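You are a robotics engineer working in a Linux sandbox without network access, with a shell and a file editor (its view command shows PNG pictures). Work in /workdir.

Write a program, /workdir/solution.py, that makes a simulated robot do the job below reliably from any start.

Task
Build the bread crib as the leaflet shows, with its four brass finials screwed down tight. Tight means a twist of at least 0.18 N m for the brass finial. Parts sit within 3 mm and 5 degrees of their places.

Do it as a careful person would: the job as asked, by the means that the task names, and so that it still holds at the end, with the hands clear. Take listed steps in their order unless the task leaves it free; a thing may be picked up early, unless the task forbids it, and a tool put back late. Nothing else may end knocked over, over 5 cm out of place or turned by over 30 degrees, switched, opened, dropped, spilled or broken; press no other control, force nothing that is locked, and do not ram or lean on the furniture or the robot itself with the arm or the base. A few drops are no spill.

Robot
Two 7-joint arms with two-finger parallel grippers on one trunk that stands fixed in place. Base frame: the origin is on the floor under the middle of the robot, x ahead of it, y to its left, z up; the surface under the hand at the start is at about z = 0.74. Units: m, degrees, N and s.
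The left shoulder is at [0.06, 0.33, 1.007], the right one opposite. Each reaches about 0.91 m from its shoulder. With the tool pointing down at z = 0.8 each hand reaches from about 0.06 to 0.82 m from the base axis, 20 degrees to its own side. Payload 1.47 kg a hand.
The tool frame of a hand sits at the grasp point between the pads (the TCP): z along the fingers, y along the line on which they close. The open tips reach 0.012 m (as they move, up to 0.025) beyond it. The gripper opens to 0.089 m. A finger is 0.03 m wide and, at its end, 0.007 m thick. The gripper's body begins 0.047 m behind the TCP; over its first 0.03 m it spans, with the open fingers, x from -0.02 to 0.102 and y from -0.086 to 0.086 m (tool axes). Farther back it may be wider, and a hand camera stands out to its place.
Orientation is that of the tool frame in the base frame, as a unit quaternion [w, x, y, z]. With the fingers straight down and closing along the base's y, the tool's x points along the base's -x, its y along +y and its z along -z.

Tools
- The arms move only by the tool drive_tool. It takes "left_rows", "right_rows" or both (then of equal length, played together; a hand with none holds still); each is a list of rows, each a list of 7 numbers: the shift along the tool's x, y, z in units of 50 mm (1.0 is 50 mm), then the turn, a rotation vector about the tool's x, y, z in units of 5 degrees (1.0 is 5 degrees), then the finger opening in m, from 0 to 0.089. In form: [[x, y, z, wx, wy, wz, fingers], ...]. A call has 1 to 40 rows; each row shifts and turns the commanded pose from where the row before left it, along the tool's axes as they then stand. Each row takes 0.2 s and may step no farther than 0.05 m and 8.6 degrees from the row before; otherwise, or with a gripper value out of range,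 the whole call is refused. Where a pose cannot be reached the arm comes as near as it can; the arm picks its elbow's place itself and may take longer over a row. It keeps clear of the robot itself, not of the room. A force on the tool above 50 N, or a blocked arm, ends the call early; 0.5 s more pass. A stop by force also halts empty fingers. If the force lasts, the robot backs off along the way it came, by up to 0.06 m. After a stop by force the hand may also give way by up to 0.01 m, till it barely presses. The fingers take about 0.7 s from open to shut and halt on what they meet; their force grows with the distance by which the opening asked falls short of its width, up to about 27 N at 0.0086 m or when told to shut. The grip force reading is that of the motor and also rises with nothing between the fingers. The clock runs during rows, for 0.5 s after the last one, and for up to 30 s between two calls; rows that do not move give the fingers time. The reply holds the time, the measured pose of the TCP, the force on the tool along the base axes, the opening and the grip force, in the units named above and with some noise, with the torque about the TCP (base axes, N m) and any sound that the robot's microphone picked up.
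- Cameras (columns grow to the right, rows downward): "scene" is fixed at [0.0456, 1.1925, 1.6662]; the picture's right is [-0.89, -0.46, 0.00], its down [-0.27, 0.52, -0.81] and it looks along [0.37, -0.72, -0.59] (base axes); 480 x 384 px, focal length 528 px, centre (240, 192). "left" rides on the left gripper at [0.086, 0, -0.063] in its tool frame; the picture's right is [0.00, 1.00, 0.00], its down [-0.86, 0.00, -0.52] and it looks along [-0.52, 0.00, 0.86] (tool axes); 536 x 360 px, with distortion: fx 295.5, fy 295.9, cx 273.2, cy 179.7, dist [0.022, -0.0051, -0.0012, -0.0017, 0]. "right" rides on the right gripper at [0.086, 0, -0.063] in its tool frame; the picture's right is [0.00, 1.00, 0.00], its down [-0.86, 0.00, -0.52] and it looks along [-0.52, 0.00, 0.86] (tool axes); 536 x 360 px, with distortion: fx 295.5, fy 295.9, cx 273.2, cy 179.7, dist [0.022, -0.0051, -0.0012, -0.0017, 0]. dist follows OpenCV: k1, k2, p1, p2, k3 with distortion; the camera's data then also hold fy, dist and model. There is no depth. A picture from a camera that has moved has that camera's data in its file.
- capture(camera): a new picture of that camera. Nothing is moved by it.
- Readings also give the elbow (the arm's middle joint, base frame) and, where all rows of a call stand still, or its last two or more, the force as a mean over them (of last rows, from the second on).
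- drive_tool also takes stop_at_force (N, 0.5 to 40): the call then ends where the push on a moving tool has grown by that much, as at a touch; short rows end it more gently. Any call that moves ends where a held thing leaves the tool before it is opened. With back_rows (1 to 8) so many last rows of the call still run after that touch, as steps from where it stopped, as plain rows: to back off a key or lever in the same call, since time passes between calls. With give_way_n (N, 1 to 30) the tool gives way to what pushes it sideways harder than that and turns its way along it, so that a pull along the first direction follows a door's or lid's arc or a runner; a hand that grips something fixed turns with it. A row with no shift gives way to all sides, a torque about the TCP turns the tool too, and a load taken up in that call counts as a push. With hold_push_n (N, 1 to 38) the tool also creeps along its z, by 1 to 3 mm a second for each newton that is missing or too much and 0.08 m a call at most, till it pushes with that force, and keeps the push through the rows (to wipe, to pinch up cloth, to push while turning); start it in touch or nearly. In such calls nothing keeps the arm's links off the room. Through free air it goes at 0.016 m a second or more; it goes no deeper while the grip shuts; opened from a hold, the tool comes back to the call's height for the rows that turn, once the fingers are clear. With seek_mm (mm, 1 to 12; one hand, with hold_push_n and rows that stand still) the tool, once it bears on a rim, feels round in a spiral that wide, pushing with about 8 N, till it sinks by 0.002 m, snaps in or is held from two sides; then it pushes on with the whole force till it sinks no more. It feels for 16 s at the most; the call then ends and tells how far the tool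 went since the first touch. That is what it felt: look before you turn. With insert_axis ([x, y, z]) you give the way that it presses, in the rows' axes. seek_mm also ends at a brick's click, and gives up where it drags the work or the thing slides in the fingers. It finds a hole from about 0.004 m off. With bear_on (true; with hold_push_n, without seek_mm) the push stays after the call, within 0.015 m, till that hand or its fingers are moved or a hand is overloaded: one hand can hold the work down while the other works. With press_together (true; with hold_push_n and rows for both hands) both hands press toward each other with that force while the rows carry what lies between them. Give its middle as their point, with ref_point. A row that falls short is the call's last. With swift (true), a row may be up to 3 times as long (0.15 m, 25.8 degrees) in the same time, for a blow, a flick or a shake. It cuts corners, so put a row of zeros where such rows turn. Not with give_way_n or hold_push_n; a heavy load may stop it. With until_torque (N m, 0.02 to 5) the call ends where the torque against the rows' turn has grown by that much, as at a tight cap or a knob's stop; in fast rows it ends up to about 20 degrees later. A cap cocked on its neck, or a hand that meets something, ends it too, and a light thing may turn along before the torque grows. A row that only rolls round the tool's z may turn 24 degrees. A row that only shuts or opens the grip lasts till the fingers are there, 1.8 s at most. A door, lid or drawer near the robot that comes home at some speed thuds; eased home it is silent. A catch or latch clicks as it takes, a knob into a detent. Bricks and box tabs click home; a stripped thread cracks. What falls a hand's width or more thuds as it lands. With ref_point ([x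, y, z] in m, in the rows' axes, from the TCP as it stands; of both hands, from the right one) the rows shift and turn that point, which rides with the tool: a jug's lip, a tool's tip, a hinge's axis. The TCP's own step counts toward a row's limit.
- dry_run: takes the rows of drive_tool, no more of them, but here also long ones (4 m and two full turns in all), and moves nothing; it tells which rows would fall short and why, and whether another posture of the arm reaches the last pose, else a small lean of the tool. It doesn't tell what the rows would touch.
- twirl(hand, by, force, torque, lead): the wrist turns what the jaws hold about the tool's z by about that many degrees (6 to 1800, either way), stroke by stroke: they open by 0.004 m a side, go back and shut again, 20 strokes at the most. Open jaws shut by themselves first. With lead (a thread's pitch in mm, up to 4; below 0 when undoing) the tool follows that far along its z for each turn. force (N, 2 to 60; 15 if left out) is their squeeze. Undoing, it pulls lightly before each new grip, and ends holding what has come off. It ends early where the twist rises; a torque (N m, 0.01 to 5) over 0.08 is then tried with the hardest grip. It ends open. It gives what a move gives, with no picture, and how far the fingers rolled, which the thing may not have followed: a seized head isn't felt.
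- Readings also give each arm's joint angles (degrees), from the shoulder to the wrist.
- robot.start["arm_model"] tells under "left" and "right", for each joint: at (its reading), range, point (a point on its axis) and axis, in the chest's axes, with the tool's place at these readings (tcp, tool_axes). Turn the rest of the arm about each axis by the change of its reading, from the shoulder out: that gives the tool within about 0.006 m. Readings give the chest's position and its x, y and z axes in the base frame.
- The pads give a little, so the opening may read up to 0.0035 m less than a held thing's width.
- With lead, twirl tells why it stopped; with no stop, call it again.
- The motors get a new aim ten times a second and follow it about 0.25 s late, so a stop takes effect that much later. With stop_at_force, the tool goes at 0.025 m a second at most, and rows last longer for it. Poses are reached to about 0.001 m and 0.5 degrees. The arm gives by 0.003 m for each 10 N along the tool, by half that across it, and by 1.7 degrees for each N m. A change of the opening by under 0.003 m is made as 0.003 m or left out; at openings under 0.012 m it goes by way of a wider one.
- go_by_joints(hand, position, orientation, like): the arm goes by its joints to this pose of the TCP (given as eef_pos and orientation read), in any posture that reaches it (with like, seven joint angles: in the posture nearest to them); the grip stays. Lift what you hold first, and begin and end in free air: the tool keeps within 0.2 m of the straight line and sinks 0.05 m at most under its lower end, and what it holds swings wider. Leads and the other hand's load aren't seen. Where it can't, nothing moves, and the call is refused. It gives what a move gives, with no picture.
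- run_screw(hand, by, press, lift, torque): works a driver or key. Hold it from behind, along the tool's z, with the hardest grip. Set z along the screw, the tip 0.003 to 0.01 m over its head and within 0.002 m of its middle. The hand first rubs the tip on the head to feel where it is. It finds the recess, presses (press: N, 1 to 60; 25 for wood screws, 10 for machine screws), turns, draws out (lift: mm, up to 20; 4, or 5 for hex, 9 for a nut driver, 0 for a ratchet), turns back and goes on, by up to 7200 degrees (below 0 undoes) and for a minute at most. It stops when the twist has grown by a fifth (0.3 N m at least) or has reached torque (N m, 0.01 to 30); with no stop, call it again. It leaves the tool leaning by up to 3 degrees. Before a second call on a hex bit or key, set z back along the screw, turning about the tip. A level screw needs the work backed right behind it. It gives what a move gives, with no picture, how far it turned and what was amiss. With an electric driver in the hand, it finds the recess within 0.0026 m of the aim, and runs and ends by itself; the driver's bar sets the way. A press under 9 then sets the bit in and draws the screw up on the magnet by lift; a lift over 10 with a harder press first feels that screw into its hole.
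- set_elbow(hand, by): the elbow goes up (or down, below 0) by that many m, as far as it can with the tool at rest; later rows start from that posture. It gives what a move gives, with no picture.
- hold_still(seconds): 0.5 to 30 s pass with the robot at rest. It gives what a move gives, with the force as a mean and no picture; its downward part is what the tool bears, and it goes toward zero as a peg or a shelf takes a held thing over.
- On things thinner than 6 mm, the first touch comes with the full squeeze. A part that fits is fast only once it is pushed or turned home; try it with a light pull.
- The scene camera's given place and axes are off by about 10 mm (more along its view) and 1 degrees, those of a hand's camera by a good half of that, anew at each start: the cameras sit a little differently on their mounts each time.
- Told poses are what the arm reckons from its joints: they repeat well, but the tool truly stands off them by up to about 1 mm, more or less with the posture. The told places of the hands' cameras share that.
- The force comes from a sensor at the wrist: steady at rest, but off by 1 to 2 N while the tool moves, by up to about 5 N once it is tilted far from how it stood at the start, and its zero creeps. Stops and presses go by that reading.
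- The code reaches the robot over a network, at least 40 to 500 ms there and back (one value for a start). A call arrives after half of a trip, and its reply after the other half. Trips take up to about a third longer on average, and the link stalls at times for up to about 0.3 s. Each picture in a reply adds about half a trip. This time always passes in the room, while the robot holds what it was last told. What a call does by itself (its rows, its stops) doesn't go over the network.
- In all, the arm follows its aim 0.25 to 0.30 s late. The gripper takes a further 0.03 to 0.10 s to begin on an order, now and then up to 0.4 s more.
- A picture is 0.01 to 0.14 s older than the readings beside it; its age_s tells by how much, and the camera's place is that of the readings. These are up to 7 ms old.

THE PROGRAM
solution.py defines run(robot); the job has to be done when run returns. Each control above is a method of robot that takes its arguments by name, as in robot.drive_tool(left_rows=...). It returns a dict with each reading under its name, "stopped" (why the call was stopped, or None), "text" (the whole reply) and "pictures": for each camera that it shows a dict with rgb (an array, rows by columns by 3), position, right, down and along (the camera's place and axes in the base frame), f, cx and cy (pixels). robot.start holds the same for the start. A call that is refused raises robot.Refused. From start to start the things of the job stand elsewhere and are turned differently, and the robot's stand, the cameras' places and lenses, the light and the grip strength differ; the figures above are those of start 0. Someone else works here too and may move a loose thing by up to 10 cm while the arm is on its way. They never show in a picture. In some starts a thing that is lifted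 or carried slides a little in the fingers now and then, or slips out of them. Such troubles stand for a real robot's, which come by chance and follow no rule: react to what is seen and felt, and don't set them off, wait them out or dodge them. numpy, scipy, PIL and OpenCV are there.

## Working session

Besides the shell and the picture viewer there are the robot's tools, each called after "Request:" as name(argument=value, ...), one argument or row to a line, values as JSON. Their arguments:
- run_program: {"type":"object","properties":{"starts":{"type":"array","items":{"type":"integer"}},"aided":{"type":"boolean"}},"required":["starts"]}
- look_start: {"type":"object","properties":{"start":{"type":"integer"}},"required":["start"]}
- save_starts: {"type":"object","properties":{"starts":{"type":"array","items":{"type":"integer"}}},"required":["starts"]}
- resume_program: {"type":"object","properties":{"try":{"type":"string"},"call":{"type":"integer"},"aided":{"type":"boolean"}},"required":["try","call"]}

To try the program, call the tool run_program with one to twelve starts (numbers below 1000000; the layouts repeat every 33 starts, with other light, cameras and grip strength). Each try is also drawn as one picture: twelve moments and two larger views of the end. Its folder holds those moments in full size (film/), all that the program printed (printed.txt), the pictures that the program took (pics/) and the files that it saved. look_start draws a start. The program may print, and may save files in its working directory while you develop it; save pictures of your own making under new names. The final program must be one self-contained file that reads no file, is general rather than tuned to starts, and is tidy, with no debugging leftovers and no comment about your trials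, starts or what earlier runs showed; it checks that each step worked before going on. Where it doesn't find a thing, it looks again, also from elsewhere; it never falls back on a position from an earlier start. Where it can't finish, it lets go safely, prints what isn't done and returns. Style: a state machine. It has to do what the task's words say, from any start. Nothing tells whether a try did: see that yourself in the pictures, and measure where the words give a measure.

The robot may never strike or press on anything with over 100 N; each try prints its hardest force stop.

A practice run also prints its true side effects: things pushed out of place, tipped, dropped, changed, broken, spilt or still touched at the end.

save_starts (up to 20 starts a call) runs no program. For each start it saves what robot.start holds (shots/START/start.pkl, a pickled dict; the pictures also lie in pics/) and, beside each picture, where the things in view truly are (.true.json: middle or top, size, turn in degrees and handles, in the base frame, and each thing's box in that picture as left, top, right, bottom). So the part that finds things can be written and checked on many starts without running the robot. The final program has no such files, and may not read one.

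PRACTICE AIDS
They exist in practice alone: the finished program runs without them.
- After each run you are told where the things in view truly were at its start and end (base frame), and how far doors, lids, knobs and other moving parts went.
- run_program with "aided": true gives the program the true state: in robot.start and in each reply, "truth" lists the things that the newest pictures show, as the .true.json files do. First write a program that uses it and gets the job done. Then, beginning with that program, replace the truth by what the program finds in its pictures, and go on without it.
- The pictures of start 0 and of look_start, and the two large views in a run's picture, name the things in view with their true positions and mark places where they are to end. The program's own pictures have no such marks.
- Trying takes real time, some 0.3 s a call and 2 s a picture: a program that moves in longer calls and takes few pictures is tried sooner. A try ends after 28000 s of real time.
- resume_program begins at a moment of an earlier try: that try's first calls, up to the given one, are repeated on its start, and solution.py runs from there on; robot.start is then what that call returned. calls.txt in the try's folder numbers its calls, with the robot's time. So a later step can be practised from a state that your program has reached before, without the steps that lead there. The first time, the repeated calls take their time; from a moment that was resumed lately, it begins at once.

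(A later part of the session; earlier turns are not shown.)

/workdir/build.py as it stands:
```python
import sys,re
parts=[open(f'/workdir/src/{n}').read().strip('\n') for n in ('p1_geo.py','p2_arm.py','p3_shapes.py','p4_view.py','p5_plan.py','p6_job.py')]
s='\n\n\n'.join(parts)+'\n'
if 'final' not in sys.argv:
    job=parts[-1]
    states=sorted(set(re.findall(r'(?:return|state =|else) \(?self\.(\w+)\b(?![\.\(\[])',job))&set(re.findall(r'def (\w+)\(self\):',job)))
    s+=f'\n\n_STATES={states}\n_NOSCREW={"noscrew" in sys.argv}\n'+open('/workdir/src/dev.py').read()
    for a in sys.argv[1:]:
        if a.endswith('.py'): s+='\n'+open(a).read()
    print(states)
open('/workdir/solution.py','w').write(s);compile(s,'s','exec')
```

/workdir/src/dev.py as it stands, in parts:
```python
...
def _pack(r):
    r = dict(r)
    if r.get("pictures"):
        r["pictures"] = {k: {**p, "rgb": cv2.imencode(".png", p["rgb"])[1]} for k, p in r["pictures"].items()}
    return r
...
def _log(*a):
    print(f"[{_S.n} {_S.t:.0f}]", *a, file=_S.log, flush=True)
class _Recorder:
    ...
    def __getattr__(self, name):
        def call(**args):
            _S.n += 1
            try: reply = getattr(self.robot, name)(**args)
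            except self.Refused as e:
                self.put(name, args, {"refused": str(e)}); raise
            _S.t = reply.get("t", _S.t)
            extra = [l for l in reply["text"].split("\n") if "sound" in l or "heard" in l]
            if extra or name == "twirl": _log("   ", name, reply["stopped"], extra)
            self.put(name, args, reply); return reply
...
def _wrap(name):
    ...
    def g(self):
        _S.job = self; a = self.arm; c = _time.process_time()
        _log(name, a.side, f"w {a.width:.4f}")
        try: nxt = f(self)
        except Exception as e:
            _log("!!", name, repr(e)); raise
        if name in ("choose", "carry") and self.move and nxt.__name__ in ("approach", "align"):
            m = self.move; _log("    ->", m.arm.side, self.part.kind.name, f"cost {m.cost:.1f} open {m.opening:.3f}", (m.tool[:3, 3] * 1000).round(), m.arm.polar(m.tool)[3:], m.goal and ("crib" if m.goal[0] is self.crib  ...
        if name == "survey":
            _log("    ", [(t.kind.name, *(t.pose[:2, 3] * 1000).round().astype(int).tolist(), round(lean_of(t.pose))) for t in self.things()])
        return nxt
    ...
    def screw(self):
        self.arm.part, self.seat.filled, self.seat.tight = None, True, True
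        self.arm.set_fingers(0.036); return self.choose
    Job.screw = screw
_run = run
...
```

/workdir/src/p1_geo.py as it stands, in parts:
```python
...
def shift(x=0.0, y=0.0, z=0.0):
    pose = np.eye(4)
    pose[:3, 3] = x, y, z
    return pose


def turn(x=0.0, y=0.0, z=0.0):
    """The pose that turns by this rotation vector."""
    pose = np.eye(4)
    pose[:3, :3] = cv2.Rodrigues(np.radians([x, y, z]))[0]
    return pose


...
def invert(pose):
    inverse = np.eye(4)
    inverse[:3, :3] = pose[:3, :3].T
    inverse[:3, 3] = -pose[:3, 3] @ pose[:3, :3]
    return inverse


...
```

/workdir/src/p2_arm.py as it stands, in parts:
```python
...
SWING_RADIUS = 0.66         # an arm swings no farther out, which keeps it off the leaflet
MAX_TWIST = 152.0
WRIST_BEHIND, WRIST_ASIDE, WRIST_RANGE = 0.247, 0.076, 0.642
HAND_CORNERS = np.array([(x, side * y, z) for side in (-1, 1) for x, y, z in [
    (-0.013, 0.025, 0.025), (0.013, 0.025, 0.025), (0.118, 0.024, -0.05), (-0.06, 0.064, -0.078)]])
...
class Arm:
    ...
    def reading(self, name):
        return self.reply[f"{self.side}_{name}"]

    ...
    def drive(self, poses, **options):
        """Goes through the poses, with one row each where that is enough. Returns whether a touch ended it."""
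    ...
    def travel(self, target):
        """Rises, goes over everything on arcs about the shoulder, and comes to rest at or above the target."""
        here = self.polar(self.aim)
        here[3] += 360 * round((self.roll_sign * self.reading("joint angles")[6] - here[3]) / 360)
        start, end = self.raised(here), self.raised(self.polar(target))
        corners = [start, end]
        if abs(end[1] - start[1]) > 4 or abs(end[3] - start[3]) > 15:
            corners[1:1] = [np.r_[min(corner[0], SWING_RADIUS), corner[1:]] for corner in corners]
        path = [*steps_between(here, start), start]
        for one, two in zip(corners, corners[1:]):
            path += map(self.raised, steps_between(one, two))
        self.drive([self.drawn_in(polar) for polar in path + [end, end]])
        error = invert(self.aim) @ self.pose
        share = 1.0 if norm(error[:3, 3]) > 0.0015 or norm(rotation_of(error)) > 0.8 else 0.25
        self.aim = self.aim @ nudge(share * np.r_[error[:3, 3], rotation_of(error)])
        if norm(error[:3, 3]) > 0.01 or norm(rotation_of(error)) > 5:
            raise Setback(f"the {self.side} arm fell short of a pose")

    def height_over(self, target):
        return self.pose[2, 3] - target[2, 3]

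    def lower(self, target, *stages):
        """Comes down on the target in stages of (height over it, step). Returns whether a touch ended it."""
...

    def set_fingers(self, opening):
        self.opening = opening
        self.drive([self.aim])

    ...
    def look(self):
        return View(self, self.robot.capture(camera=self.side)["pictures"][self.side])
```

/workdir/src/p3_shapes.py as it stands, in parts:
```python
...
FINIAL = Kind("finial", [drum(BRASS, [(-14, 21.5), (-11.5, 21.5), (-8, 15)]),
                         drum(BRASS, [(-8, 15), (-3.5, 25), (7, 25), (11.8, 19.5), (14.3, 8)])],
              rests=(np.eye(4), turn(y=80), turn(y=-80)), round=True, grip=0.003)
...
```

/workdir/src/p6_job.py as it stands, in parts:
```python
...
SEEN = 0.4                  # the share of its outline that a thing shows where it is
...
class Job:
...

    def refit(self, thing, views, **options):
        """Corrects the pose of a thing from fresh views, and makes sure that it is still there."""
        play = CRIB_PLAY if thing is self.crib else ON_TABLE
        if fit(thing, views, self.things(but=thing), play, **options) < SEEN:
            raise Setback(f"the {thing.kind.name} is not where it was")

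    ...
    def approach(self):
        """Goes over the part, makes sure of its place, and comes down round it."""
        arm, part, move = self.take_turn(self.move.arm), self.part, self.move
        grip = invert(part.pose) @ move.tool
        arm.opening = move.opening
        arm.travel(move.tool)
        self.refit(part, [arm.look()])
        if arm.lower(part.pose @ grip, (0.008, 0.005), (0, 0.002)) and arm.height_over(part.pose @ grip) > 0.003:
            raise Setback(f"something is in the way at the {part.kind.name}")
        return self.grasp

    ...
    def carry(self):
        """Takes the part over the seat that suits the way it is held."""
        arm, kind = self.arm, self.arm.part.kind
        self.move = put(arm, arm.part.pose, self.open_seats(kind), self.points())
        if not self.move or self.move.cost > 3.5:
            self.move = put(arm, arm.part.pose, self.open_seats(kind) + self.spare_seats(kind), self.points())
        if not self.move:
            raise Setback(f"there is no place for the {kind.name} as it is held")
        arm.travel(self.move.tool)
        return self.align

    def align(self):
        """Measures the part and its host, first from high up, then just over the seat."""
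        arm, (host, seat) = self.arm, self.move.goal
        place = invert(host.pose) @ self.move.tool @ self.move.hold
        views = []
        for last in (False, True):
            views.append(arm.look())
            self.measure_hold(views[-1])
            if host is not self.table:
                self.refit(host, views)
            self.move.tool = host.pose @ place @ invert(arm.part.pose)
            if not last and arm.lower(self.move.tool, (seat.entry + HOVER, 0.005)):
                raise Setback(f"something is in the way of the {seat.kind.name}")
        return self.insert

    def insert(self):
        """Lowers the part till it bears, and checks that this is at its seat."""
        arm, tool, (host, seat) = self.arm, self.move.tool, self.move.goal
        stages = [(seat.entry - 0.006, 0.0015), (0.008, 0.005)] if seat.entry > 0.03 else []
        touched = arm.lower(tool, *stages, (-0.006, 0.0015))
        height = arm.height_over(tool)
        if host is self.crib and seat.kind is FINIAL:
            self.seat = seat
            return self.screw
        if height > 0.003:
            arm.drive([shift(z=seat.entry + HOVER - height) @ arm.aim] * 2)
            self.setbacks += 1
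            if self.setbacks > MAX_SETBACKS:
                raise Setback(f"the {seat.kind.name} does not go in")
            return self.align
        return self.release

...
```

View /workdir/view/a.png

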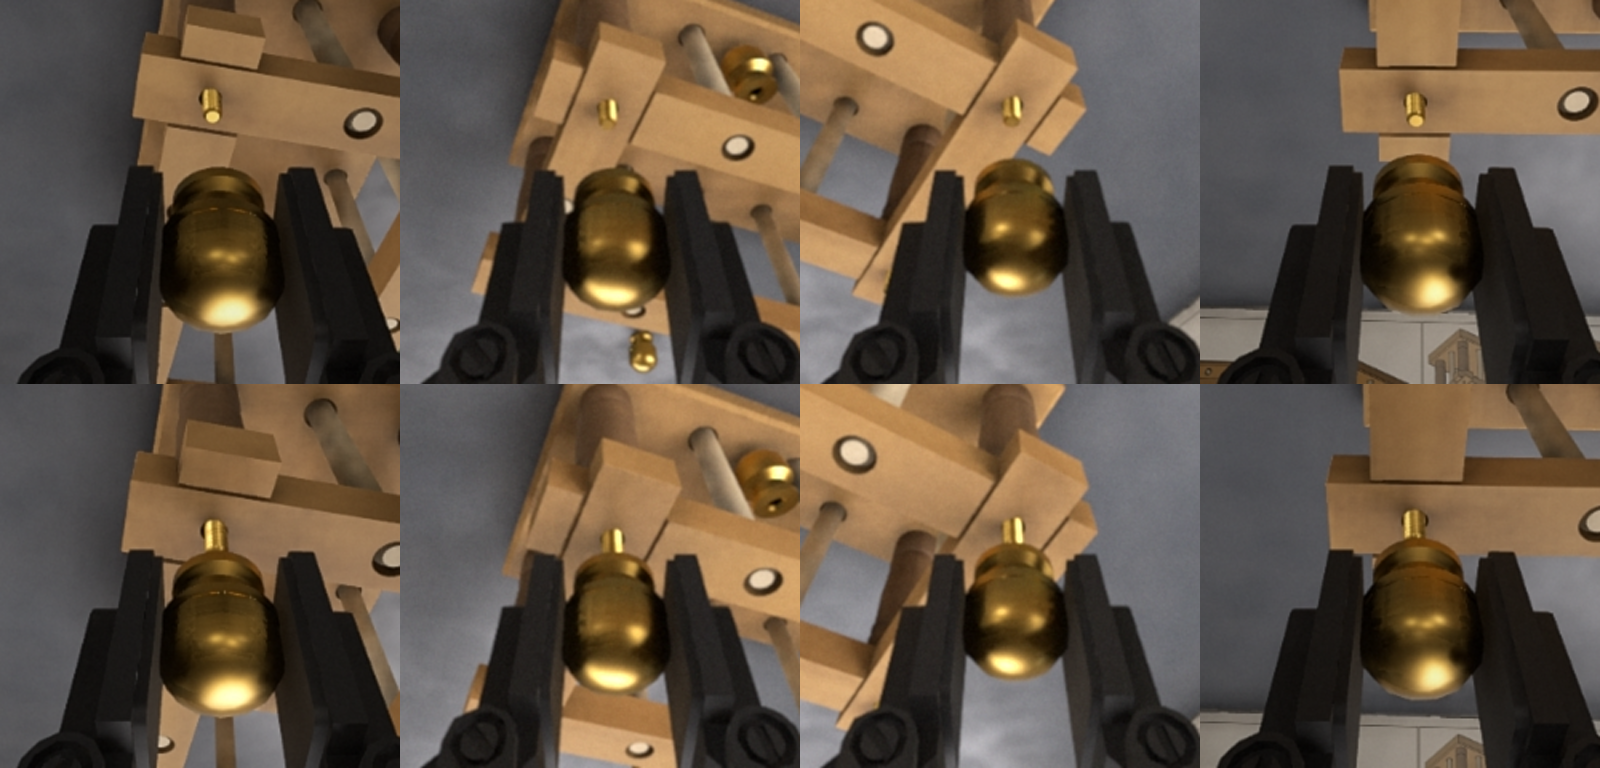

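```bash
cd /workdir && python - <<'E'
s=open('src/dev.py').read()
s=s.replace('''{k: {**p, "rgb": cv2.imencode(".png", p["rgb"])[1]} for k, p in r["pictures"].items()}''','''{k: {**p, "rgb": None} for k, p in r["pictures"].items()}''')
s=s.replace('''if extra or name == "twirl": _log("   ", name, reply["stopped"], extra)''','''if extra or name == "twirl" or "seek_mm" in args or (name == "set_elbow" and reply["stopped"]): _log("   ", name, reply["stopped"], extra, {k: v for k, v in reply.items() if not k.startswith(("left", "right", "chest", "stopped", "text", "t", "pictures"))})''')
s=s.replace('''        _log(name, a.side, f"w {a.width:.4f}")
''','''        if name not in ("choose", "approach", "grasp", "align", "insert"): _log(name, a.side, f"w {a.width:.4f}")
''')
s=s.replace('''        self.arm.part, self.seat.filled, self.seat.tight = None, True, True
''','''        self.arm.part, self.seat.filled, self.seat.tight = None, True, True
        self.arm.drive([self.arm.aim @ turn(z=40)])
''')
open('src/dev.py','w').write(s)

s=open('src/p2_arm.py').read()
s=s.replace('''        error = invert(self.aim) @ self.pose
        share =''','''        if abs(self.reading("joint angles")[2]) > MAX_SWIVEL:
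            self.reply = self.robot.set_elbow(hand=self.side, by=0.3)
        error = invert(self.aim) @ self.pose
        share =''')
s=s.replace('''MAX_TWIST = 152.0
''','''MAX_TWIST = 152.0
MAX_SWIVEL = 30.0           # of the upper arm; beyond it the elbow is put up again
''')
s=s.replace('''    def set_fingers(self''','''    def seek(self):
        """Feels round for the hole that the part bears beside, and pushes it in."""
        self.reply = self.robot.drive_tool(**{f"{self.side}_rows": 3 * [[0, 0, 0, 0, 0, 0, 0]]}, hold_push_n=8, seek_mm=3,
                                           insert_axis=(-self.aim[2, :3]).tolist())
        self.aim = self.pose

    def set_fingers(self''')
open('src/p2_arm.py','w').write(s)

s=open('src/p6_job.py').read()
s=s.replace('''            self.move.tool = host.pose @ place @ invert(arm.part.pose)
''','''            self.move.hold = arm.part.pose
            self.move.tool = host.pose @ place @ invert(self.move.hold)
''')
s=s.replace('''        touched = arm.lower(tool, *stages, (-0.006, 0.0015))
        height = arm.height_over(tool)
        if host is self.crib and seat.kind is FINIAL:
            self.seat = seat
            return self.screw
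        if height > 0.003:
''','''        screws = host is self.crib and seat.kind is FINIAL
        home = 0.010 if screws else 0.005
        arm.lower(tool, *stages, (-0.006, 0.0015))
        if arm.height_over(tool) > home and host is not self.table:
            arm.seek()
            arm.lower(shift(*(arm.aim - tool)[:2, 3]) @ tool, *stages[1:], (-0.006, 0.0015))
        height = arm.height_over(tool)
        if height > home:
''')
s=s.replace('''            return self.align
        return self.release
''','''            return self.align
        self.seat = seat
        return self.screw if screws else self.release
''')
s=s.replace('''        self.refit(part, [arm.look()])
        if arm.lower(part.pose''','''        self.refit(part, [arm.look()], least=0.15)
        if arm.lower(part.pose''')
s=s.replace("def refit(self, thing, views, **options):","def refit(self, thing, views, least=SEEN):").replace("play, **options) < SEEN:","play) < least:")
open('src/p6_job.py','w').write(s)
E
cat > rec.py <<'E'
import pickle,cv2,glob,numpy as np
def load(run):
    f=open(f'/workdir/runs/{run}/record.pkl','rb');out=[]
    while True:
        try: out.append(pickle.load(f))
        except (EOFError,pickle.UnpicklingError): break
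    files=[p for p in sorted(glob.glob(f'/workdir/runs/{run}/pics/*.png'),key=lambda p:int(p.split('/')[-1].split('_')[0])) if '/000_' not in p]
    caps=[(a,r) for n,a,r in out if n=='capture']
    for (a,r),p in zip(caps,files):
        assert a['camera'] in p.split('/')[-1]
        r['pictures'][a['camera']]['file']=p
    return out
def unpack(p): return {**p,'rgb':cv2.imread(p['file'])[:,:,::-1].copy() if p['rgb'] is None else cv2.imdecode(p['rgb'],cv2.IMREAD_COLOR)}
def things(r):
    t=r.get('truth') or []
    return t['things'] if isinstance(t,dict) else t
def shots(run):
    "list of (call index, side, picture, last motion reply, capture reply)"
    out=[];last=None
    for i,(n,a,r) in enumerate(load(run)):
        if n=='capture': out.append((i,a['camera'],unpack(r['pictures'][a['camera']]),last,r))
        elif 'refused' not in r: last=r
    return out
E
python build.py noscrew
```

```text
['align', 'approach', 'carry', 'choose', 'finish', 'give_up', 'grasp', 'insert', 'inspect', 'pull', 'recover', 'regrip', 'release', 'screw', 'survey', 'tighten']
```

Request:
run_program(
  starts=[1,2,3,5,8,11],
  aided=true,
)

```text
start 1: the program ran to its end; ended at 1000 s after 330 calls; force stops 0; side effects: none; picture: runs/019_start1/film.png
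truly, at the start (base frame, m): crib base middle [0.487, 0.008, 0.807], turned 100.0 degrees; ash spindle middle [0.614, 0.349, 0.804], turned -90.0 degrees; ash spindle middle [0.614, 0.303, 0.804], turned -90.0 degrees; ash spindle middle [0.614, 0.257, 0.804], turned -90.0 degrees; ash spindle middle [0.614, 0.211, 0.804], turned -90.0 degrees; ash spindle middle [0.666, 0.349, 0.804], turned -90.0 degrees; ash spindle middle [0.666, 0.303, 0.804], turned -90.0 degrees; ash spindle middle [0.666, 0.257, 0.804], turned -90.0 degrees; ash spindle middle [0.666, 0.211, 0.804], turned -90.0 degrees; turned post middle [0.752, -0.165, 0.782], turned 79.0 degrees; turned post middle [0.643, -0.264, 0.782], turned -82.0 degrees; turned post middle [0.443, -0.205, 0.782], turned 33.0 degrees; turned post middle [0.699, -0.349, 0.782], turned -131.0 degrees; long rail middle [0.724, 0.163, 0.748], turned 90.0 degrees; short rail middle [0.633, -0.476, 0.748], turned 129.0 degrees; long rail middle [0.848, 0.307, 0.748], turned 89.0 degrees
truly, at the end (base frame, m): crib base middle [0.486, 0.006, 0.807], turned 100.0 degrees; ash spindle middle [0.444, -0.055, 0.804], turned 108.0 degrees; ash spindle middle [0.504, -0.096, 0.804], turned -112.0 degrees; ash spindle middle [0.435, -0.003, 0.804], turned 171.0 degrees; ash spindle middle [0.537, 0.015, 0.804], turned -130.0 degrees; ash spindle middle [0.546, -0.036, 0.804], turned 158.0 degrees; ash spindle middle [0.425, 0.048, 0.804], turned 10.0 degrees; ash spindle middle [0.467, 0.108, 0.804], turned -40.0 degrees; turned post middle [0.454, -0.106, 0.806], turned 40.0 degrees; turned post middle [0.519, 0.117, 0.806], turned -22.0 degrees; turned post middle [0.555, -0.087, 0.806], turned 51.0 degrees; turned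 post middle [0.416, 0.098, 0.806], turned 10.0 degrees; long rail middle [0.537, 0.015, 0.856], turned 100.0 degrees; short rail middle [0.504, -0.096, 0.856], turned -170.0 degrees; long rail middle [0.435, -0.003, 0.856], turned 100.0 degrees; short rail middle [0.467, 0.108, 0.856], turned 10.0 degrees
The crib is built and its finials are tight.
real 980 cpu 70 sim 999.4

start 2: the program ran to its end; ended at 1263 s after 529 calls; force stops 0; side effects: none; picture: runs/019_start2/film.png
truly, at the start (base frame, m): crib base middle [0.51, 0.149, 0.807], turned -94.0 degrees; ash spindle middle [0.564, 0.449, 0.804], turned -90.0 degrees; ash spindle middle [0.564, 0.403, 0.804], turned -90.0 degrees; ash spindle middle [0.564, 0.357, 0.804], turned -90.0 degrees; ash spindle middle [0.564, 0.311, 0.804], turned -90.0 degrees; ash spindle middle [0.616, 0.449, 0.804], turned -90.0 degrees; ash spindle middle [0.616, 0.403, 0.804], turned -90.0 degrees; ash spindle middle [0.616, 0.357, 0.804], turned -90.0 degrees; ash spindle middle [0.616, 0.311, 0.804], turned -90.0 degrees; turned post middle [0.601, -0.113, 0.782], turned 99.0 degrees; turned post middle [0.729, 0.05, 0.782], turned 79.0 degrees; turned post middle [0.451, -0.067, 0.782], turned 64.0 degrees; turned post middle [0.587, -0.2, 0.782], turned -59.0 degrees; long rail middle [0.701, 0.295, 0.748], turned -85.0 degrees; short rail middle [0.659, 0.02, 0.748], turned -87.0 degrees; long rail middle [0.771, 0.278, 0.748], turned -90.0 degrees
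truly, at the end (base frame, m): crib base middle [0.51, 0.149, 0.807], turned -94.0 degrees; ash spindle middle [0.559, 0.094, 0.804], turned 144.0 degrees; ash spindle middle [0.566, 0.198, 0.804], turned -95.0 degrees; ash spindle middle [0.455, 0.101, 0.804], turned 105.0 degrees; ash spindle middle [0.5, 0.2, 0.823], turned -171.0 degrees; ash spindle middle [0.562, 0.146, 0.804], turned -155.0 degrees; ash spindle middle [0.504, 0.046, 0.804], turned 165.0 degrees; ash spindle middle [0.517, 0.253, 0.804], turned -126.0 degrees; ash spindle middle [0.462, 0.204, 0.804], turned -4.0 degrees; turned post middle [0.601, -0.113, 0.782], turned 99.0 degrees; turned post middle [0.729, 0.05, 0.782], turned 79.0 degrees; turned post middle [0.451, -0.067, 0.782], turned 64.0 degrees; turned post middle [0.587, -0.2, 0.782], turned -59.0 degrees; long rail middle [0.701, 0.295, 0.748], turned -85.0 degrees; short rail middle [0.659, 0.02, 0.748], turned -87.0 degrees; long rail middle [0.771, 0.278, 0.748], turned -90.0 degrees
carry: stopped in row 20 (left hand): the held thing left the tool; the commanded pose is now the measured one
choose: no spindle is in sight
choose: no spindle is in sight
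choose: no spindle is in sight
choose: no spindle is in sight
choose: there is no way to bring a spindle to its place
choose: no spindle is in sight
choose: no spindle is in sight
choose: no spindle is in sight
choose: no spindle is in sight
choose: there is no way to bring a spindle to its place
choose: there is no way to bring a spindle to its place
choose: no spindle is in sight
choose: no spindle is in sight
choose: there is no way to bring a spindle to its place
Not done: a spindle is missing, a post is missing, a post is missing, a post is missing, a post is missing, a long rail is missing, a long rail is missing, a short rail is missing, a short rail is missing, a finial is missing, a finial is missing, a finial is missing, a finial is missing.
real 890 cpu 138 sim 1263.2

start 3: the program ran to its end; ended at 885 s after 323 calls; force stops 0; side effects: none; picture: runs/019_start3/film.png
truly, at the start (base frame, m): crib base middle [0.517, 0.076, 0.807], turned 15.0 degrees; ash spindle middle [0.564, 0.399, 0.804], turned -90.0 degrees; ash spindle middle [0.564, 0.353, 0.804], turned -90.0 degrees; ash spindle middle [0.564, 0.307, 0.804], turned -90.0 degrees; ash spindle middle [0.564, 0.261, 0.804], turned -90.0 degrees; ash spindle middle [0.616, 0.399, 0.804], turned -90.0 degrees; ash spindle middle [0.616, 0.353, 0.804], turned -90.0 degrees; ash spindle middle [0.616, 0.307, 0.804], turned -90.0 degrees; ash spindle middle [0.616, 0.261, 0.804], turned -90.0 degrees; turned post middle [0.435, -0.202, 0.782], turned -22.0 degrees; turned post middle [0.557, -0.175, 0.782], turned 123.0 degrees; turned post middle [0.482, -0.075, 0.782], turned -57.0 degrees; turned post middle [0.578, -0.397, 0.782], turned 45.0 degrees; long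 rail middle [0.715, 0.147, 0.748], turned 95.0 degrees; short rail middle [0.67, -0.279, 0.748], turned -95.0 degrees; long rail middle [0.784, 0.241, 0.748], turned -90.0 degrees
truly, at the end (base frame, m): crib base middle [0.524, 0.066, 0.807], turned 13.0 degrees; ash spindle middle [0.563, 0.128, 0.804], turned -121.0 degrees; ash spindle middle [0.484, 0.004, 0.804], turned 132.0 degrees; ash spindle middle [0.462, 0.105, 0.804], turned 123.0 degrees; ash spindle middle [0.586, 0.027, 0.804], turned -168.0 degrees; ash spindle middle [0.535, 0.015, 0.804], turned -169.0 degrees; ash spindle middle [0.512, 0.117, 0.804], turned -49.0 degrees; ash spindle middle [0.422, 0.043, 0.804], turned 162.0 degrees; turned post middle [0.636, 0.038, 0.806], turned 9.0 degrees; turned post middle [0.434, -0.008, 0.806], turned 44.0 degrees; turned post middle [0.613, 0.14, 0.806], turned 24.0 degrees; turned post middle [0.411, 0.094, 0.806], turned -172.0 degrees; long rail middle [0.512, 0.117, 0.856], turned -167.0 degrees; short rail middle [0.625, 0.089, 0.856], turned -77.0 degrees; long rail middle [0.535, 0.015, 0.856], turned 13.0 degrees; brass finial middle [0.614, 0.14, 0.884], turned 66.0 degrees
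The crib is built and its finials are tight.
real 992 cpu 51 sim 885.1

start 5: the program ran to its end; ended at 955 s after 309 calls; force stops 0; side effects: none; picture: runs/019_start5/film.png
truly, at the start (base frame, m): crib base middle [0.467, 0.088, 0.807], turned 69.0 degrees; ash spindle middle [0.564, 0.449, 0.804], turned -90.0 degrees; ash spindle middle [0.564, 0.403, 0.804], turned -90.0 degrees; ash spindle middle [0.564, 0.357, 0.804], turned -90.0 degrees; ash spindle middle [0.564, 0.311, 0.804], turned -90.0 degrees; ash spindle middle [0.616, 0.449, 0.804], turned -90.0 degrees; ash spindle middle [0.616, 0.403, 0.804], turned -90.0 degrees; ash spindle middle [0.616, 0.357, 0.804], turned -90.0 degrees; ash spindle middle [0.616, 0.311, 0.804], turned -90.0 degrees; turned post middle [0.732, -0.202, 0.782], turned -4.0 degrees; turned post middle [0.527, -0.21, 0.782], turned -84.0 degrees; turned post middle [0.521, -0.118, 0.782], turned -173.0 degrees; turned post middle [0.652, -0.212, 0.782], turned -83.0 degrees; long rail middle [0.708, 0.22, 0.748], turned -92.0 degrees; short rail middle [0.736, 0.01, 0.748], turned -25.0 degrees; long rail middle [0.764, 0.298, 0.748], turned -89.0 degrees
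truly, at the end (base frame, m): crib base middle [0.468, 0.088, 0.807], turned 69.0 degrees; ash spindle middle [0.498, 0.021, 0.804], turned 128.0 degrees; ash spindle middle [0.535, 0.119, 0.804], turned -112.0 degrees; ash spindle middle [0.432, -0.009, 0.804], turned 160.0 degrees; ash spindle middle [0.419, 0.106, 0.804], turned 131.0 degrees; ash spindle middle [0.517, 0.07, 0.804], turned -171.0 degrees; ash spindle middle [0.505, 0.185, 0.804], turned -141.0 degrees; ash spindle middle [0.401, 0.058, 0.804], turned 89.0 degrees; ash spindle middle [0.437, 0.155, 0.804], turned -20.0 degrees; turned post middle [0.383, 0.009, 0.806], turned -68.0 degrees; turned post middle [0.48, -0.027, 0.806], turned -146.0 degrees; turned post middle [0.553, 0.167, 0.806], turned -123.0 degrees; turned post middle [0.456, 0.203, 0.806], turned 17.0 degrees; long rail middle [0.517, 0.07, 0.856], turned -111.0 degrees; short rail middle [0.432, -0.009, 0.856], turned -21.0 degrees; long rail middle [0.42, 0.106, 0.856], turned -111.0 degrees
The crib is built and its finials are tight.
real 930 cpu 41 sim 954.9

start 8: the program ran to its end; ended at 1121 s after 341 calls; force stops 0; side effects: none; picture: runs/019_start8/film.png
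truly, at the start (base frame, m): crib base middle [0.501, 0.222, 0.808], turned -163.0 degrees; ash spindle middle [0.564, 0.499, 0.804], turned -90.0 degrees; ash spindle middle [0.564, 0.453, 0.804], turned -90.0 degrees; ash spindle middle [0.564, 0.407, 0.804], turned -90.0 degrees; ash spindle middle [0.564, 0.361, 0.804], turned -90.0 degrees; ash spindle middle [0.616, 0.499, 0.804], turned -90.0 degrees; ash spindle middle [0.616, 0.453, 0.804], turned -90.0 degrees; ash spindle middle [0.616, 0.407, 0.804], turned -90.0 degrees; ash spindle middle [0.616, 0.361, 0.804], turned -90.0 degrees; turned post middle [0.757, -0.058, 0.782], turned 47.0 degrees; turned post middle [0.492, -0.145, 0.782], turned -7.0 degrees; turned post middle [0.605, -0.241, 0.782], turned -67.0 degrees; turned post middle [0.605, -0.341, 0.782], turned 110.0 degrees; long rail middle [0.692, 0.315, 0.748], turned -88.0 degrees; short rail middle [0.504, -0.028, 0.748], turned 105.0 degrees; long rail middle [0.773, 0.335, 0.748], turned -102.0 degrees
truly, at the end (base frame, m): crib base middle [0.498, 0.223, 0.808], turned -163.0 degrees; ash spindle middle [0.563, 0.188, 0.805], turned -163.0 degrees; ash spindle middle [0.598, 0.253, 0.805], turned 169.0 degrees; ash spindle middle [0.483, 0.273, 0.805], turned -105.0 degrees; ash spindle middle [0.533, 0.288, 0.806], turned -102.0 degrees; ash spindle middle [0.513, 0.173, 0.804], turned -163.0 degrees; ash spindle middle [0.464, 0.158, 0.804], turned 76.0 degrees; ash spindle middle [0.433, 0.257, 0.805], turned -104.0 degrees; turned post middle [0.582, 0.303, 0.808], turned 84.0 degrees; turned post middle [0.612, 0.203, 0.807], turned 29.0 degrees; turned post middle [0.384, 0.242, 0.807], turned 83.0 degrees; turned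 post middle [0.414, 0.143, 0.806], turned -94.0 degrees; long rail middle [0.483, 0.272, 0.857], turned 17.0 degrees; short rail middle [0.597, 0.253, 0.857], turned 107.0 degrees; long rail middle [0.513, 0.173, 0.856], turned -163.0 degrees; short rail middle [0.399, 0.192, 0.857], turned 107.0 degrees
The crib is built and its finials are tight.
real 1191 cpu 55 sim 1120.3

start 11: the program ran to its end; ended at 1423 s after 593 calls; force stops 0; side effects: crib spindle2 on the floor; picture: runs/019_start11/film.png
truly, at the start (base frame, m): crib base middle [0.691, 0.011, 0.807], turned -90.0 degrees; ash spindle middle [0.664, 0.349, 0.804], turned -90.0 degrees; ash spindle middle [0.664, 0.303, 0.804], turned -90.0 degrees; ash spindle middle [0.664, 0.257, 0.804], turned -90.0 degrees; ash spindle middle [0.664, 0.211, 0.804], turned -90.0 degrees; ash spindle middle [0.716, 0.349, 0.804], turned -90.0 degrees; ash spindle middle [0.716, 0.303, 0.804], turned -90.0 degrees; ash spindle middle [0.716, 0.257, 0.804], turned -90.0 degrees; ash spindle middle [0.716, 0.211, 0.804], turned -90.0 degrees; turned post middle [0.842, -0.414, 0.782], turned -61.0 degrees; turned post middle [0.807, -0.073, 0.782], turned 14.0 degrees; turned post middle [0.716, -0.436, 0.782], turned -170.0 degrees; turned post middle [0.567, -0.09, 0.782], turned 113.0 degrees; long rail middle [0.808, 0.099, 0.748], turned -90.0 degrees; short rail middle [0.823, -0.211, 0.748], turned -55.0 degrees; long rail middle [0.65, 0.429, 0.748], turned 164.0 degrees
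truly, at the end (base frame, m): crib base middle [0.66, 0.007, 0.807], turned -91.0 degrees; ash spindle middle [0.607, -0.044, 0.804], turned 99.0 degrees; ash spindle middle [0.609, 0.06, 0.804], turned -1.0 degrees; ash spindle middle [0.723, 0.957, 0.006], turned -30.0 degrees; ash spindle middle [0.718, -0.024, 0.77], turned 41.0 degrees; ash spindle middle [0.662, 0.111, 0.804], turned -123.0 degrees; ash spindle middle [0.7, 0.015, 0.823], turned -100.0 degrees; ash spindle middle [0.608, 0.008, 0.804], turned 149.0 degrees; ash spindle middle [0.572, 0.048, 0.764], turned 89.0 degrees; turned post middle [0.842, -0.414, 0.782], turned -61.0 degrees; turned post middle [0.807, -0.073, 0.782], turned 14.0 degrees; turned post middle [0.716, -0.436, 0.782], turned -170.0 degrees; turned post middle [0.567, -0.09, 0.782], turned 113.0 degrees; long rail middle [0.808, 0.099, 0.748], turned -90.0 degrees; short rail middle [0.823, -0.211, 0.748], turned -55.0 degrees; long rail middle [0.65, 0.429, 0.748], turned 164.0 degrees
carry: stopped in row 18 (left hand): the held thing left the tool; the commanded pose is now the measured one
align: something is in the way of the spindle
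align: something is in the way of the spindle
align: something is in the way of the spindle
align: something is in the way of the spindle
carry: stopped in row 12 (left hand): the held thing left the tool; the commanded pose is now the measured one
align: something is in the way of the spindle
align: something is in the way of the spindle
align: something is in the way of the spindle
carry: stopped in row 11 (left hand): the held thing left the tool; the commanded pose is now the measured one
align: something is in the way of the spindle
align: something is in the way of the spindle
align: something is in the way of the spindle
align: something is in the way of the spindle
align: something is in the way of the spindle
finish: stopped in row 27 (left hand): the held thing left the tool; the commanded pose is now the measured one
Not done: a spindle is missing, a spindle is missing, a spindle is missing, a spindle is missing, a post is missing, a post is missing, a post is missing, a post is missing, a long rail is missing, a long rail is missing, a short rail is missing, a short rail is missing, a finial is missing, a finial is missing, a finial is missing, a finial is missing.
real 1219 cpu 131 sim 1422.9
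```

```bash
cd /workdir; ls runs/019_start2; for k in 2 11; do echo == $k; grep -m1 -B12 -A60 '!!' runs/019_start$k/log.txt | grep -v 'fit  spindle' | cut -c1-330 | head -48; done
```

```text
calls.txt
film
film.png
log.txt
pics
printed.txt
solution.py
== 2
[134 359]     fit  base 0.80 [ 0.5 -0.2  0. ] [-0. -0. -0.]
[135 367]     lower False h 29.3 e [-0.2  1.6  0.3] [-0.1  0.2  0. ] F [-0.2, -0.3, -0.1] J [7, 102]
[136 367]     fit held spindle 0.57 [ 1.3 -0.1  0.5] [-0.1  0.8  0. ]
[136 367]     fit  base 0.78 [-0.4  0.1  0. ] [-0. -0. -0.]
[137 373]     lower True h 0.4 e [0.6 0.9 0. ] [0.  0.1 0. ] F [-0.2, 0.1, 0.7] J [7, 102]
[137 373] release left w 0.0117
[140 376]     -> left spindle cost 0.5 open 0.032 [565. 311. 860.] [ 2.2 -0.   0. ] None cpu 0
[143 386]     lower False h -0.3 e [ 0.4  0.4 -0.3] [-0.1  0.  -0.2] F [-0.2, 0.0, -0.1] J [0, 2]
[144 387] carry left w 0.0117
[145 392]     drive_tool stopped in row 20 (left hand): the held thing left the tool; the commanded pose is now the measured one ['heard: thud'] {'heard': 'thud'}
[145 392] !! carry Setback('stopped in row 20 (left hand): the held thing left the tool; the commanded pose is now the measured one')
[145 392] recover left w 0.0000
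[146 393] survey left w 0.0121
[172 447]     fit  base 0.89 [-0.2  0.4  0. ] [-0.   0.  -0.1]
[172 447]      [('base', 512, 149, 0), ('leaflet', 898, 128, 0), ('rack', 592, 381, 0), ('long rail', 773, 277, 0), ('long rail', 703, 295, 0), ('short rail', 773, -93, 0), ('short rail', 661, 20, 0), ('post', 602, -113, 0), ('post', 588, -201, 0), ('post', 452, -67, 0), ('post', 730, 49, 0), ('finial', 671, -217, 0), ('finial',
[172 447] !! choose Setback('no spindle is in sight')
[172 447] recover left w 0.0121
[173 456] survey left w 0.0242
[199 507]     fit  base 0.89 [-0.2  0.   0. ] [0. 0. 0.]
[199 507]      [('base', 511, 149, 0), ('leaflet', 897, 128, 0), ('rack', 591, 380, 0), ('long rail', 772, 278, 0), ('long rail', 702, 295, 0), ('short rail', 773, -93, 0), ('short rail', 660, 20, 0), ('post', 730, 49, 0), ('post', 587, -201, 0), ('post', 602, -114, 0), ('post', 452, -67, 0), ('finial', 522, -339, 0), ('finial',
[199 507] !! choose Setback('no spindle is in sight')
[199 507] recover left w 0.0242
[200 516] survey left w 0.0359
[226 569]     fit  base 0.85 [ 0.  -0.1  0. ] [-0.  0. -0.]
[226 569]      [('base', 511, 149, 0), ('leaflet', 898, 128, 0), ('rack', 592, 381, 0), ('long rail', 772, 278, 0), ('long rail', 702, 295, 0), ('short rail', 773, -93, 0), ('short rail', 660, 20, 0), ('post', 602, -114, 0), ('post', 452, -67, 0), ('post', 588, -201, 0), ('post', 730, 49, 0), ('finial', 555, -58, 0), ('finial', 
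[226 569] !! choose Setback('no spindle is in sight')
[226 569] recover left w 0.0359
[227 577] survey left w 0.0480
[253 630]     fit  base 0.89 [-0.   0.1  0. ] [-0.  0.  0.]
[253 630]      [('base', 511, 149, 0), ('leaflet', 898, 128, 0), ('rack', 591, 381, 0), ('long rail', 773, 278, 0), ('long rail', 702, 295, 0), ('short rail', 773, -93, 0), ('short rail', 660, 20, 0), ('post', 452, -67, 0), ('post', 588, -201, 0), ('post', 602, -114, 0), ('post', 730, 49, 0), ('finial', 522, -339, 0), ('finial',
[253 630] !! choose Setback('no spindle is in sight')
[253 630] recover left w 0.0480
[254 639] survey left w 0.0601
[280 690]     fit  base 0.89 [-0.  0.  0.] [0. 0. 0.]
== 11
[161 422]     fit  base 0.89 [ 0.2 -0.   0. ] [-0.  0.  0.]
[162 429]     lower False h 27.0 e [-0.3  0.3 -2. ] [0.  0.2 0.2] F [-0.1, 0.2, -0.1] J [-10, 111]
[163 429]     fit held spindle 0.09 [-0.2  0.2 -0.2] [ 0.1 -0.   0. ]
[163 429]     fit  base 0.74 [0.1 0.2 0. ] [-0. -0.  0.]
[164 435]     lower True h 0.2 e [0.4 0.4 0. ] [0.1 0.2 0.2] F [0.2, 0.4, 0.7] J [-10, 111]
[164 435] release left w 0.0115
[167 438]     -> left spindle cost 1.5 open 0.032 [714. 303. 860.] [ 2.4  0.4 10. ] None cpu 1
[170 448]     lower False h -1.2 e [-0.3  0.1 -1.2] [-0.3  0.1 -0. ] F [0.2, 0.4, 0.0] J [0, 3]
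[171 449] carry left w 0.0115
[172 453]     drive_tool stopped in row 18 (left hand): the held thing left the tool; the commanded pose is now the measured one ['heard: thud'] {'heard': 'thud'}
[172 453] !! carry Setback('stopped in row 18 (left hand): the held thing left the tool; the commanded pose is now the measured one')
[172 453] recover left w 0.0000
[173 454] survey left w 0.0120
[199 505]     fit  base 0.90 [-0.9  0.4  0.1] [-0. -0.  0.]
[199 505]      [('base', 660, 6, 0), ('leaflet', 954, 103, 0), ('rack', 690, 279, 0), ('spindle', 664, 257, 0), ('spindle', 664, 211, 0), ('spindle', 716, 211, 0), ('long rail', 808, 98, 0), ('long rail', 650, 429, 0), ('short rail', 730, -372, 0), ('short rail', 823, -212, 0), ('post', 716, -437, 0), ('post', 842, -414, 0), ('p
[199 505]     -> left spindle cost 1.5 open 0.032 [662. 211. 860.] [11.2  1.9  9.8] None cpu 1
[202 522]     lower False h 0.2 e [-0.8  0.5  0.2] [0.  0.1 0.1] F [-0.1, 0.3, -0.3] J [0, 14]
[203 523] carry left w 0.0115
[204 527]     -> left spindle cost 0.5 open 0.032 [710.   5. 860.] [16.2  2.8  9.6] crib cpu 0
[205 527]     fit held spindle 0.68 [ 0.9  0.6 -0.5] [-0.1  0.6 -0. ]
[205 527]     fit  base 0.91 [ 0.4 -0.6  0. ] [-0.   0.  -0.1]
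[206 530]     lower True h 137.3 e [1. 0. 0.] [-0.1 -0.3  0.2] F [-0.3, 0.4, 0.8] J [5, 19]
[206 530] !! align Setback('something is in the way of the spindle')
[206 530] recover left w 0.0115
[206 530] survey left w 0.0115
[232 579]     fit  base 0.92 [-0.1  0.5 -0. ] [-0.  -0.   0.1]
[232 579]      [('base', 660, 6, 0), ('leaflet', 954, 104, 0), ('rack', 690, 281, 0), ('spindle', 664, 257, 0), ('spindle', 716, 211, 0), ('long rail', 650, 429, 0), ('long rail', 808, 98, 0), ('short rail', 730, -372, 0), ('short rail', 823, -212, 0), ('post', 842, -414, 0), ('post', 807, -74, 0), ('post', 716, -437, 0), ('post
[232 579] carry left w 0.0115
[233 589]     -> left spindle cost 0.4 open 0.032 [710.   6. 860.] [16.2  2.7  9. ] crib cpu 0
[234 589]     fit held spindle 0.65 [ 0.6  0.3 -0.3] [ 0.  -0.2  0. ]
[234 589]     fit  base 0.93 [ 0.1 -0.7  0. ] [-0.   0.  -0.1]
[235 592]     lower True h 137.9 e [ 0.4 -0.3  0. ] [-0.   0.2  0.2] F [-0.1, 0.4, -0.2] J [5, 19]
[235 592] !! align Setback('something is in the way of the spindle')
[235 592] recover left w 0.0115
[235 592] survey left w 0.0115
[261 642]     fit  base 0.92 [-0.2  0.6 -0. ] [-0.  -0.   0.1]
[261 642]      [('base', 660, 6, 0), ('leaflet', 954, 103, 0), ('rack', 690, 281, 0), ('spindle', 664, 256, 0), ('spindle', 716, 211, 0), ('long rail', 808, 98, 0), ('long rail', 650, 429, 0), ('short rail', 729, -372, 0), ('short rail', 823, -212, 0), ('post', 716, -437, 0), ('post', 842, -414, 0), ('post', 807, -74, 0), ('post
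[261 642] carry left w 0.0115
[262 654]     -> left spindle cost 0.4 open 0.032 [709.   6. 859.] [16.2  2.7  9.1] crib cpu 0
[263 654]     fit held spindle 0.68 [ 0.5 -0.3 -0.4] [0.1 0.  0. ]
[263 654]     fit  base 0.93 [ 0.3 -0.5  0. ] [-0.   0.  -0.1]
[264 656]     lower True h 138.2 e [ 1.4 -1.4  0. ] [-0.4 -0.4 -0.2] F [-0.3, 0.1, 1.8] J [6, 19]
[264 656] !! align Setback('something is in the way of the spindle')
[264 656] recover left w 0.0115
[264 656] survey left w 0.0115
[290 709]     fit  base 0.91 [-0.3  0.6  0.1] [-0.  -0.   0.1]
```

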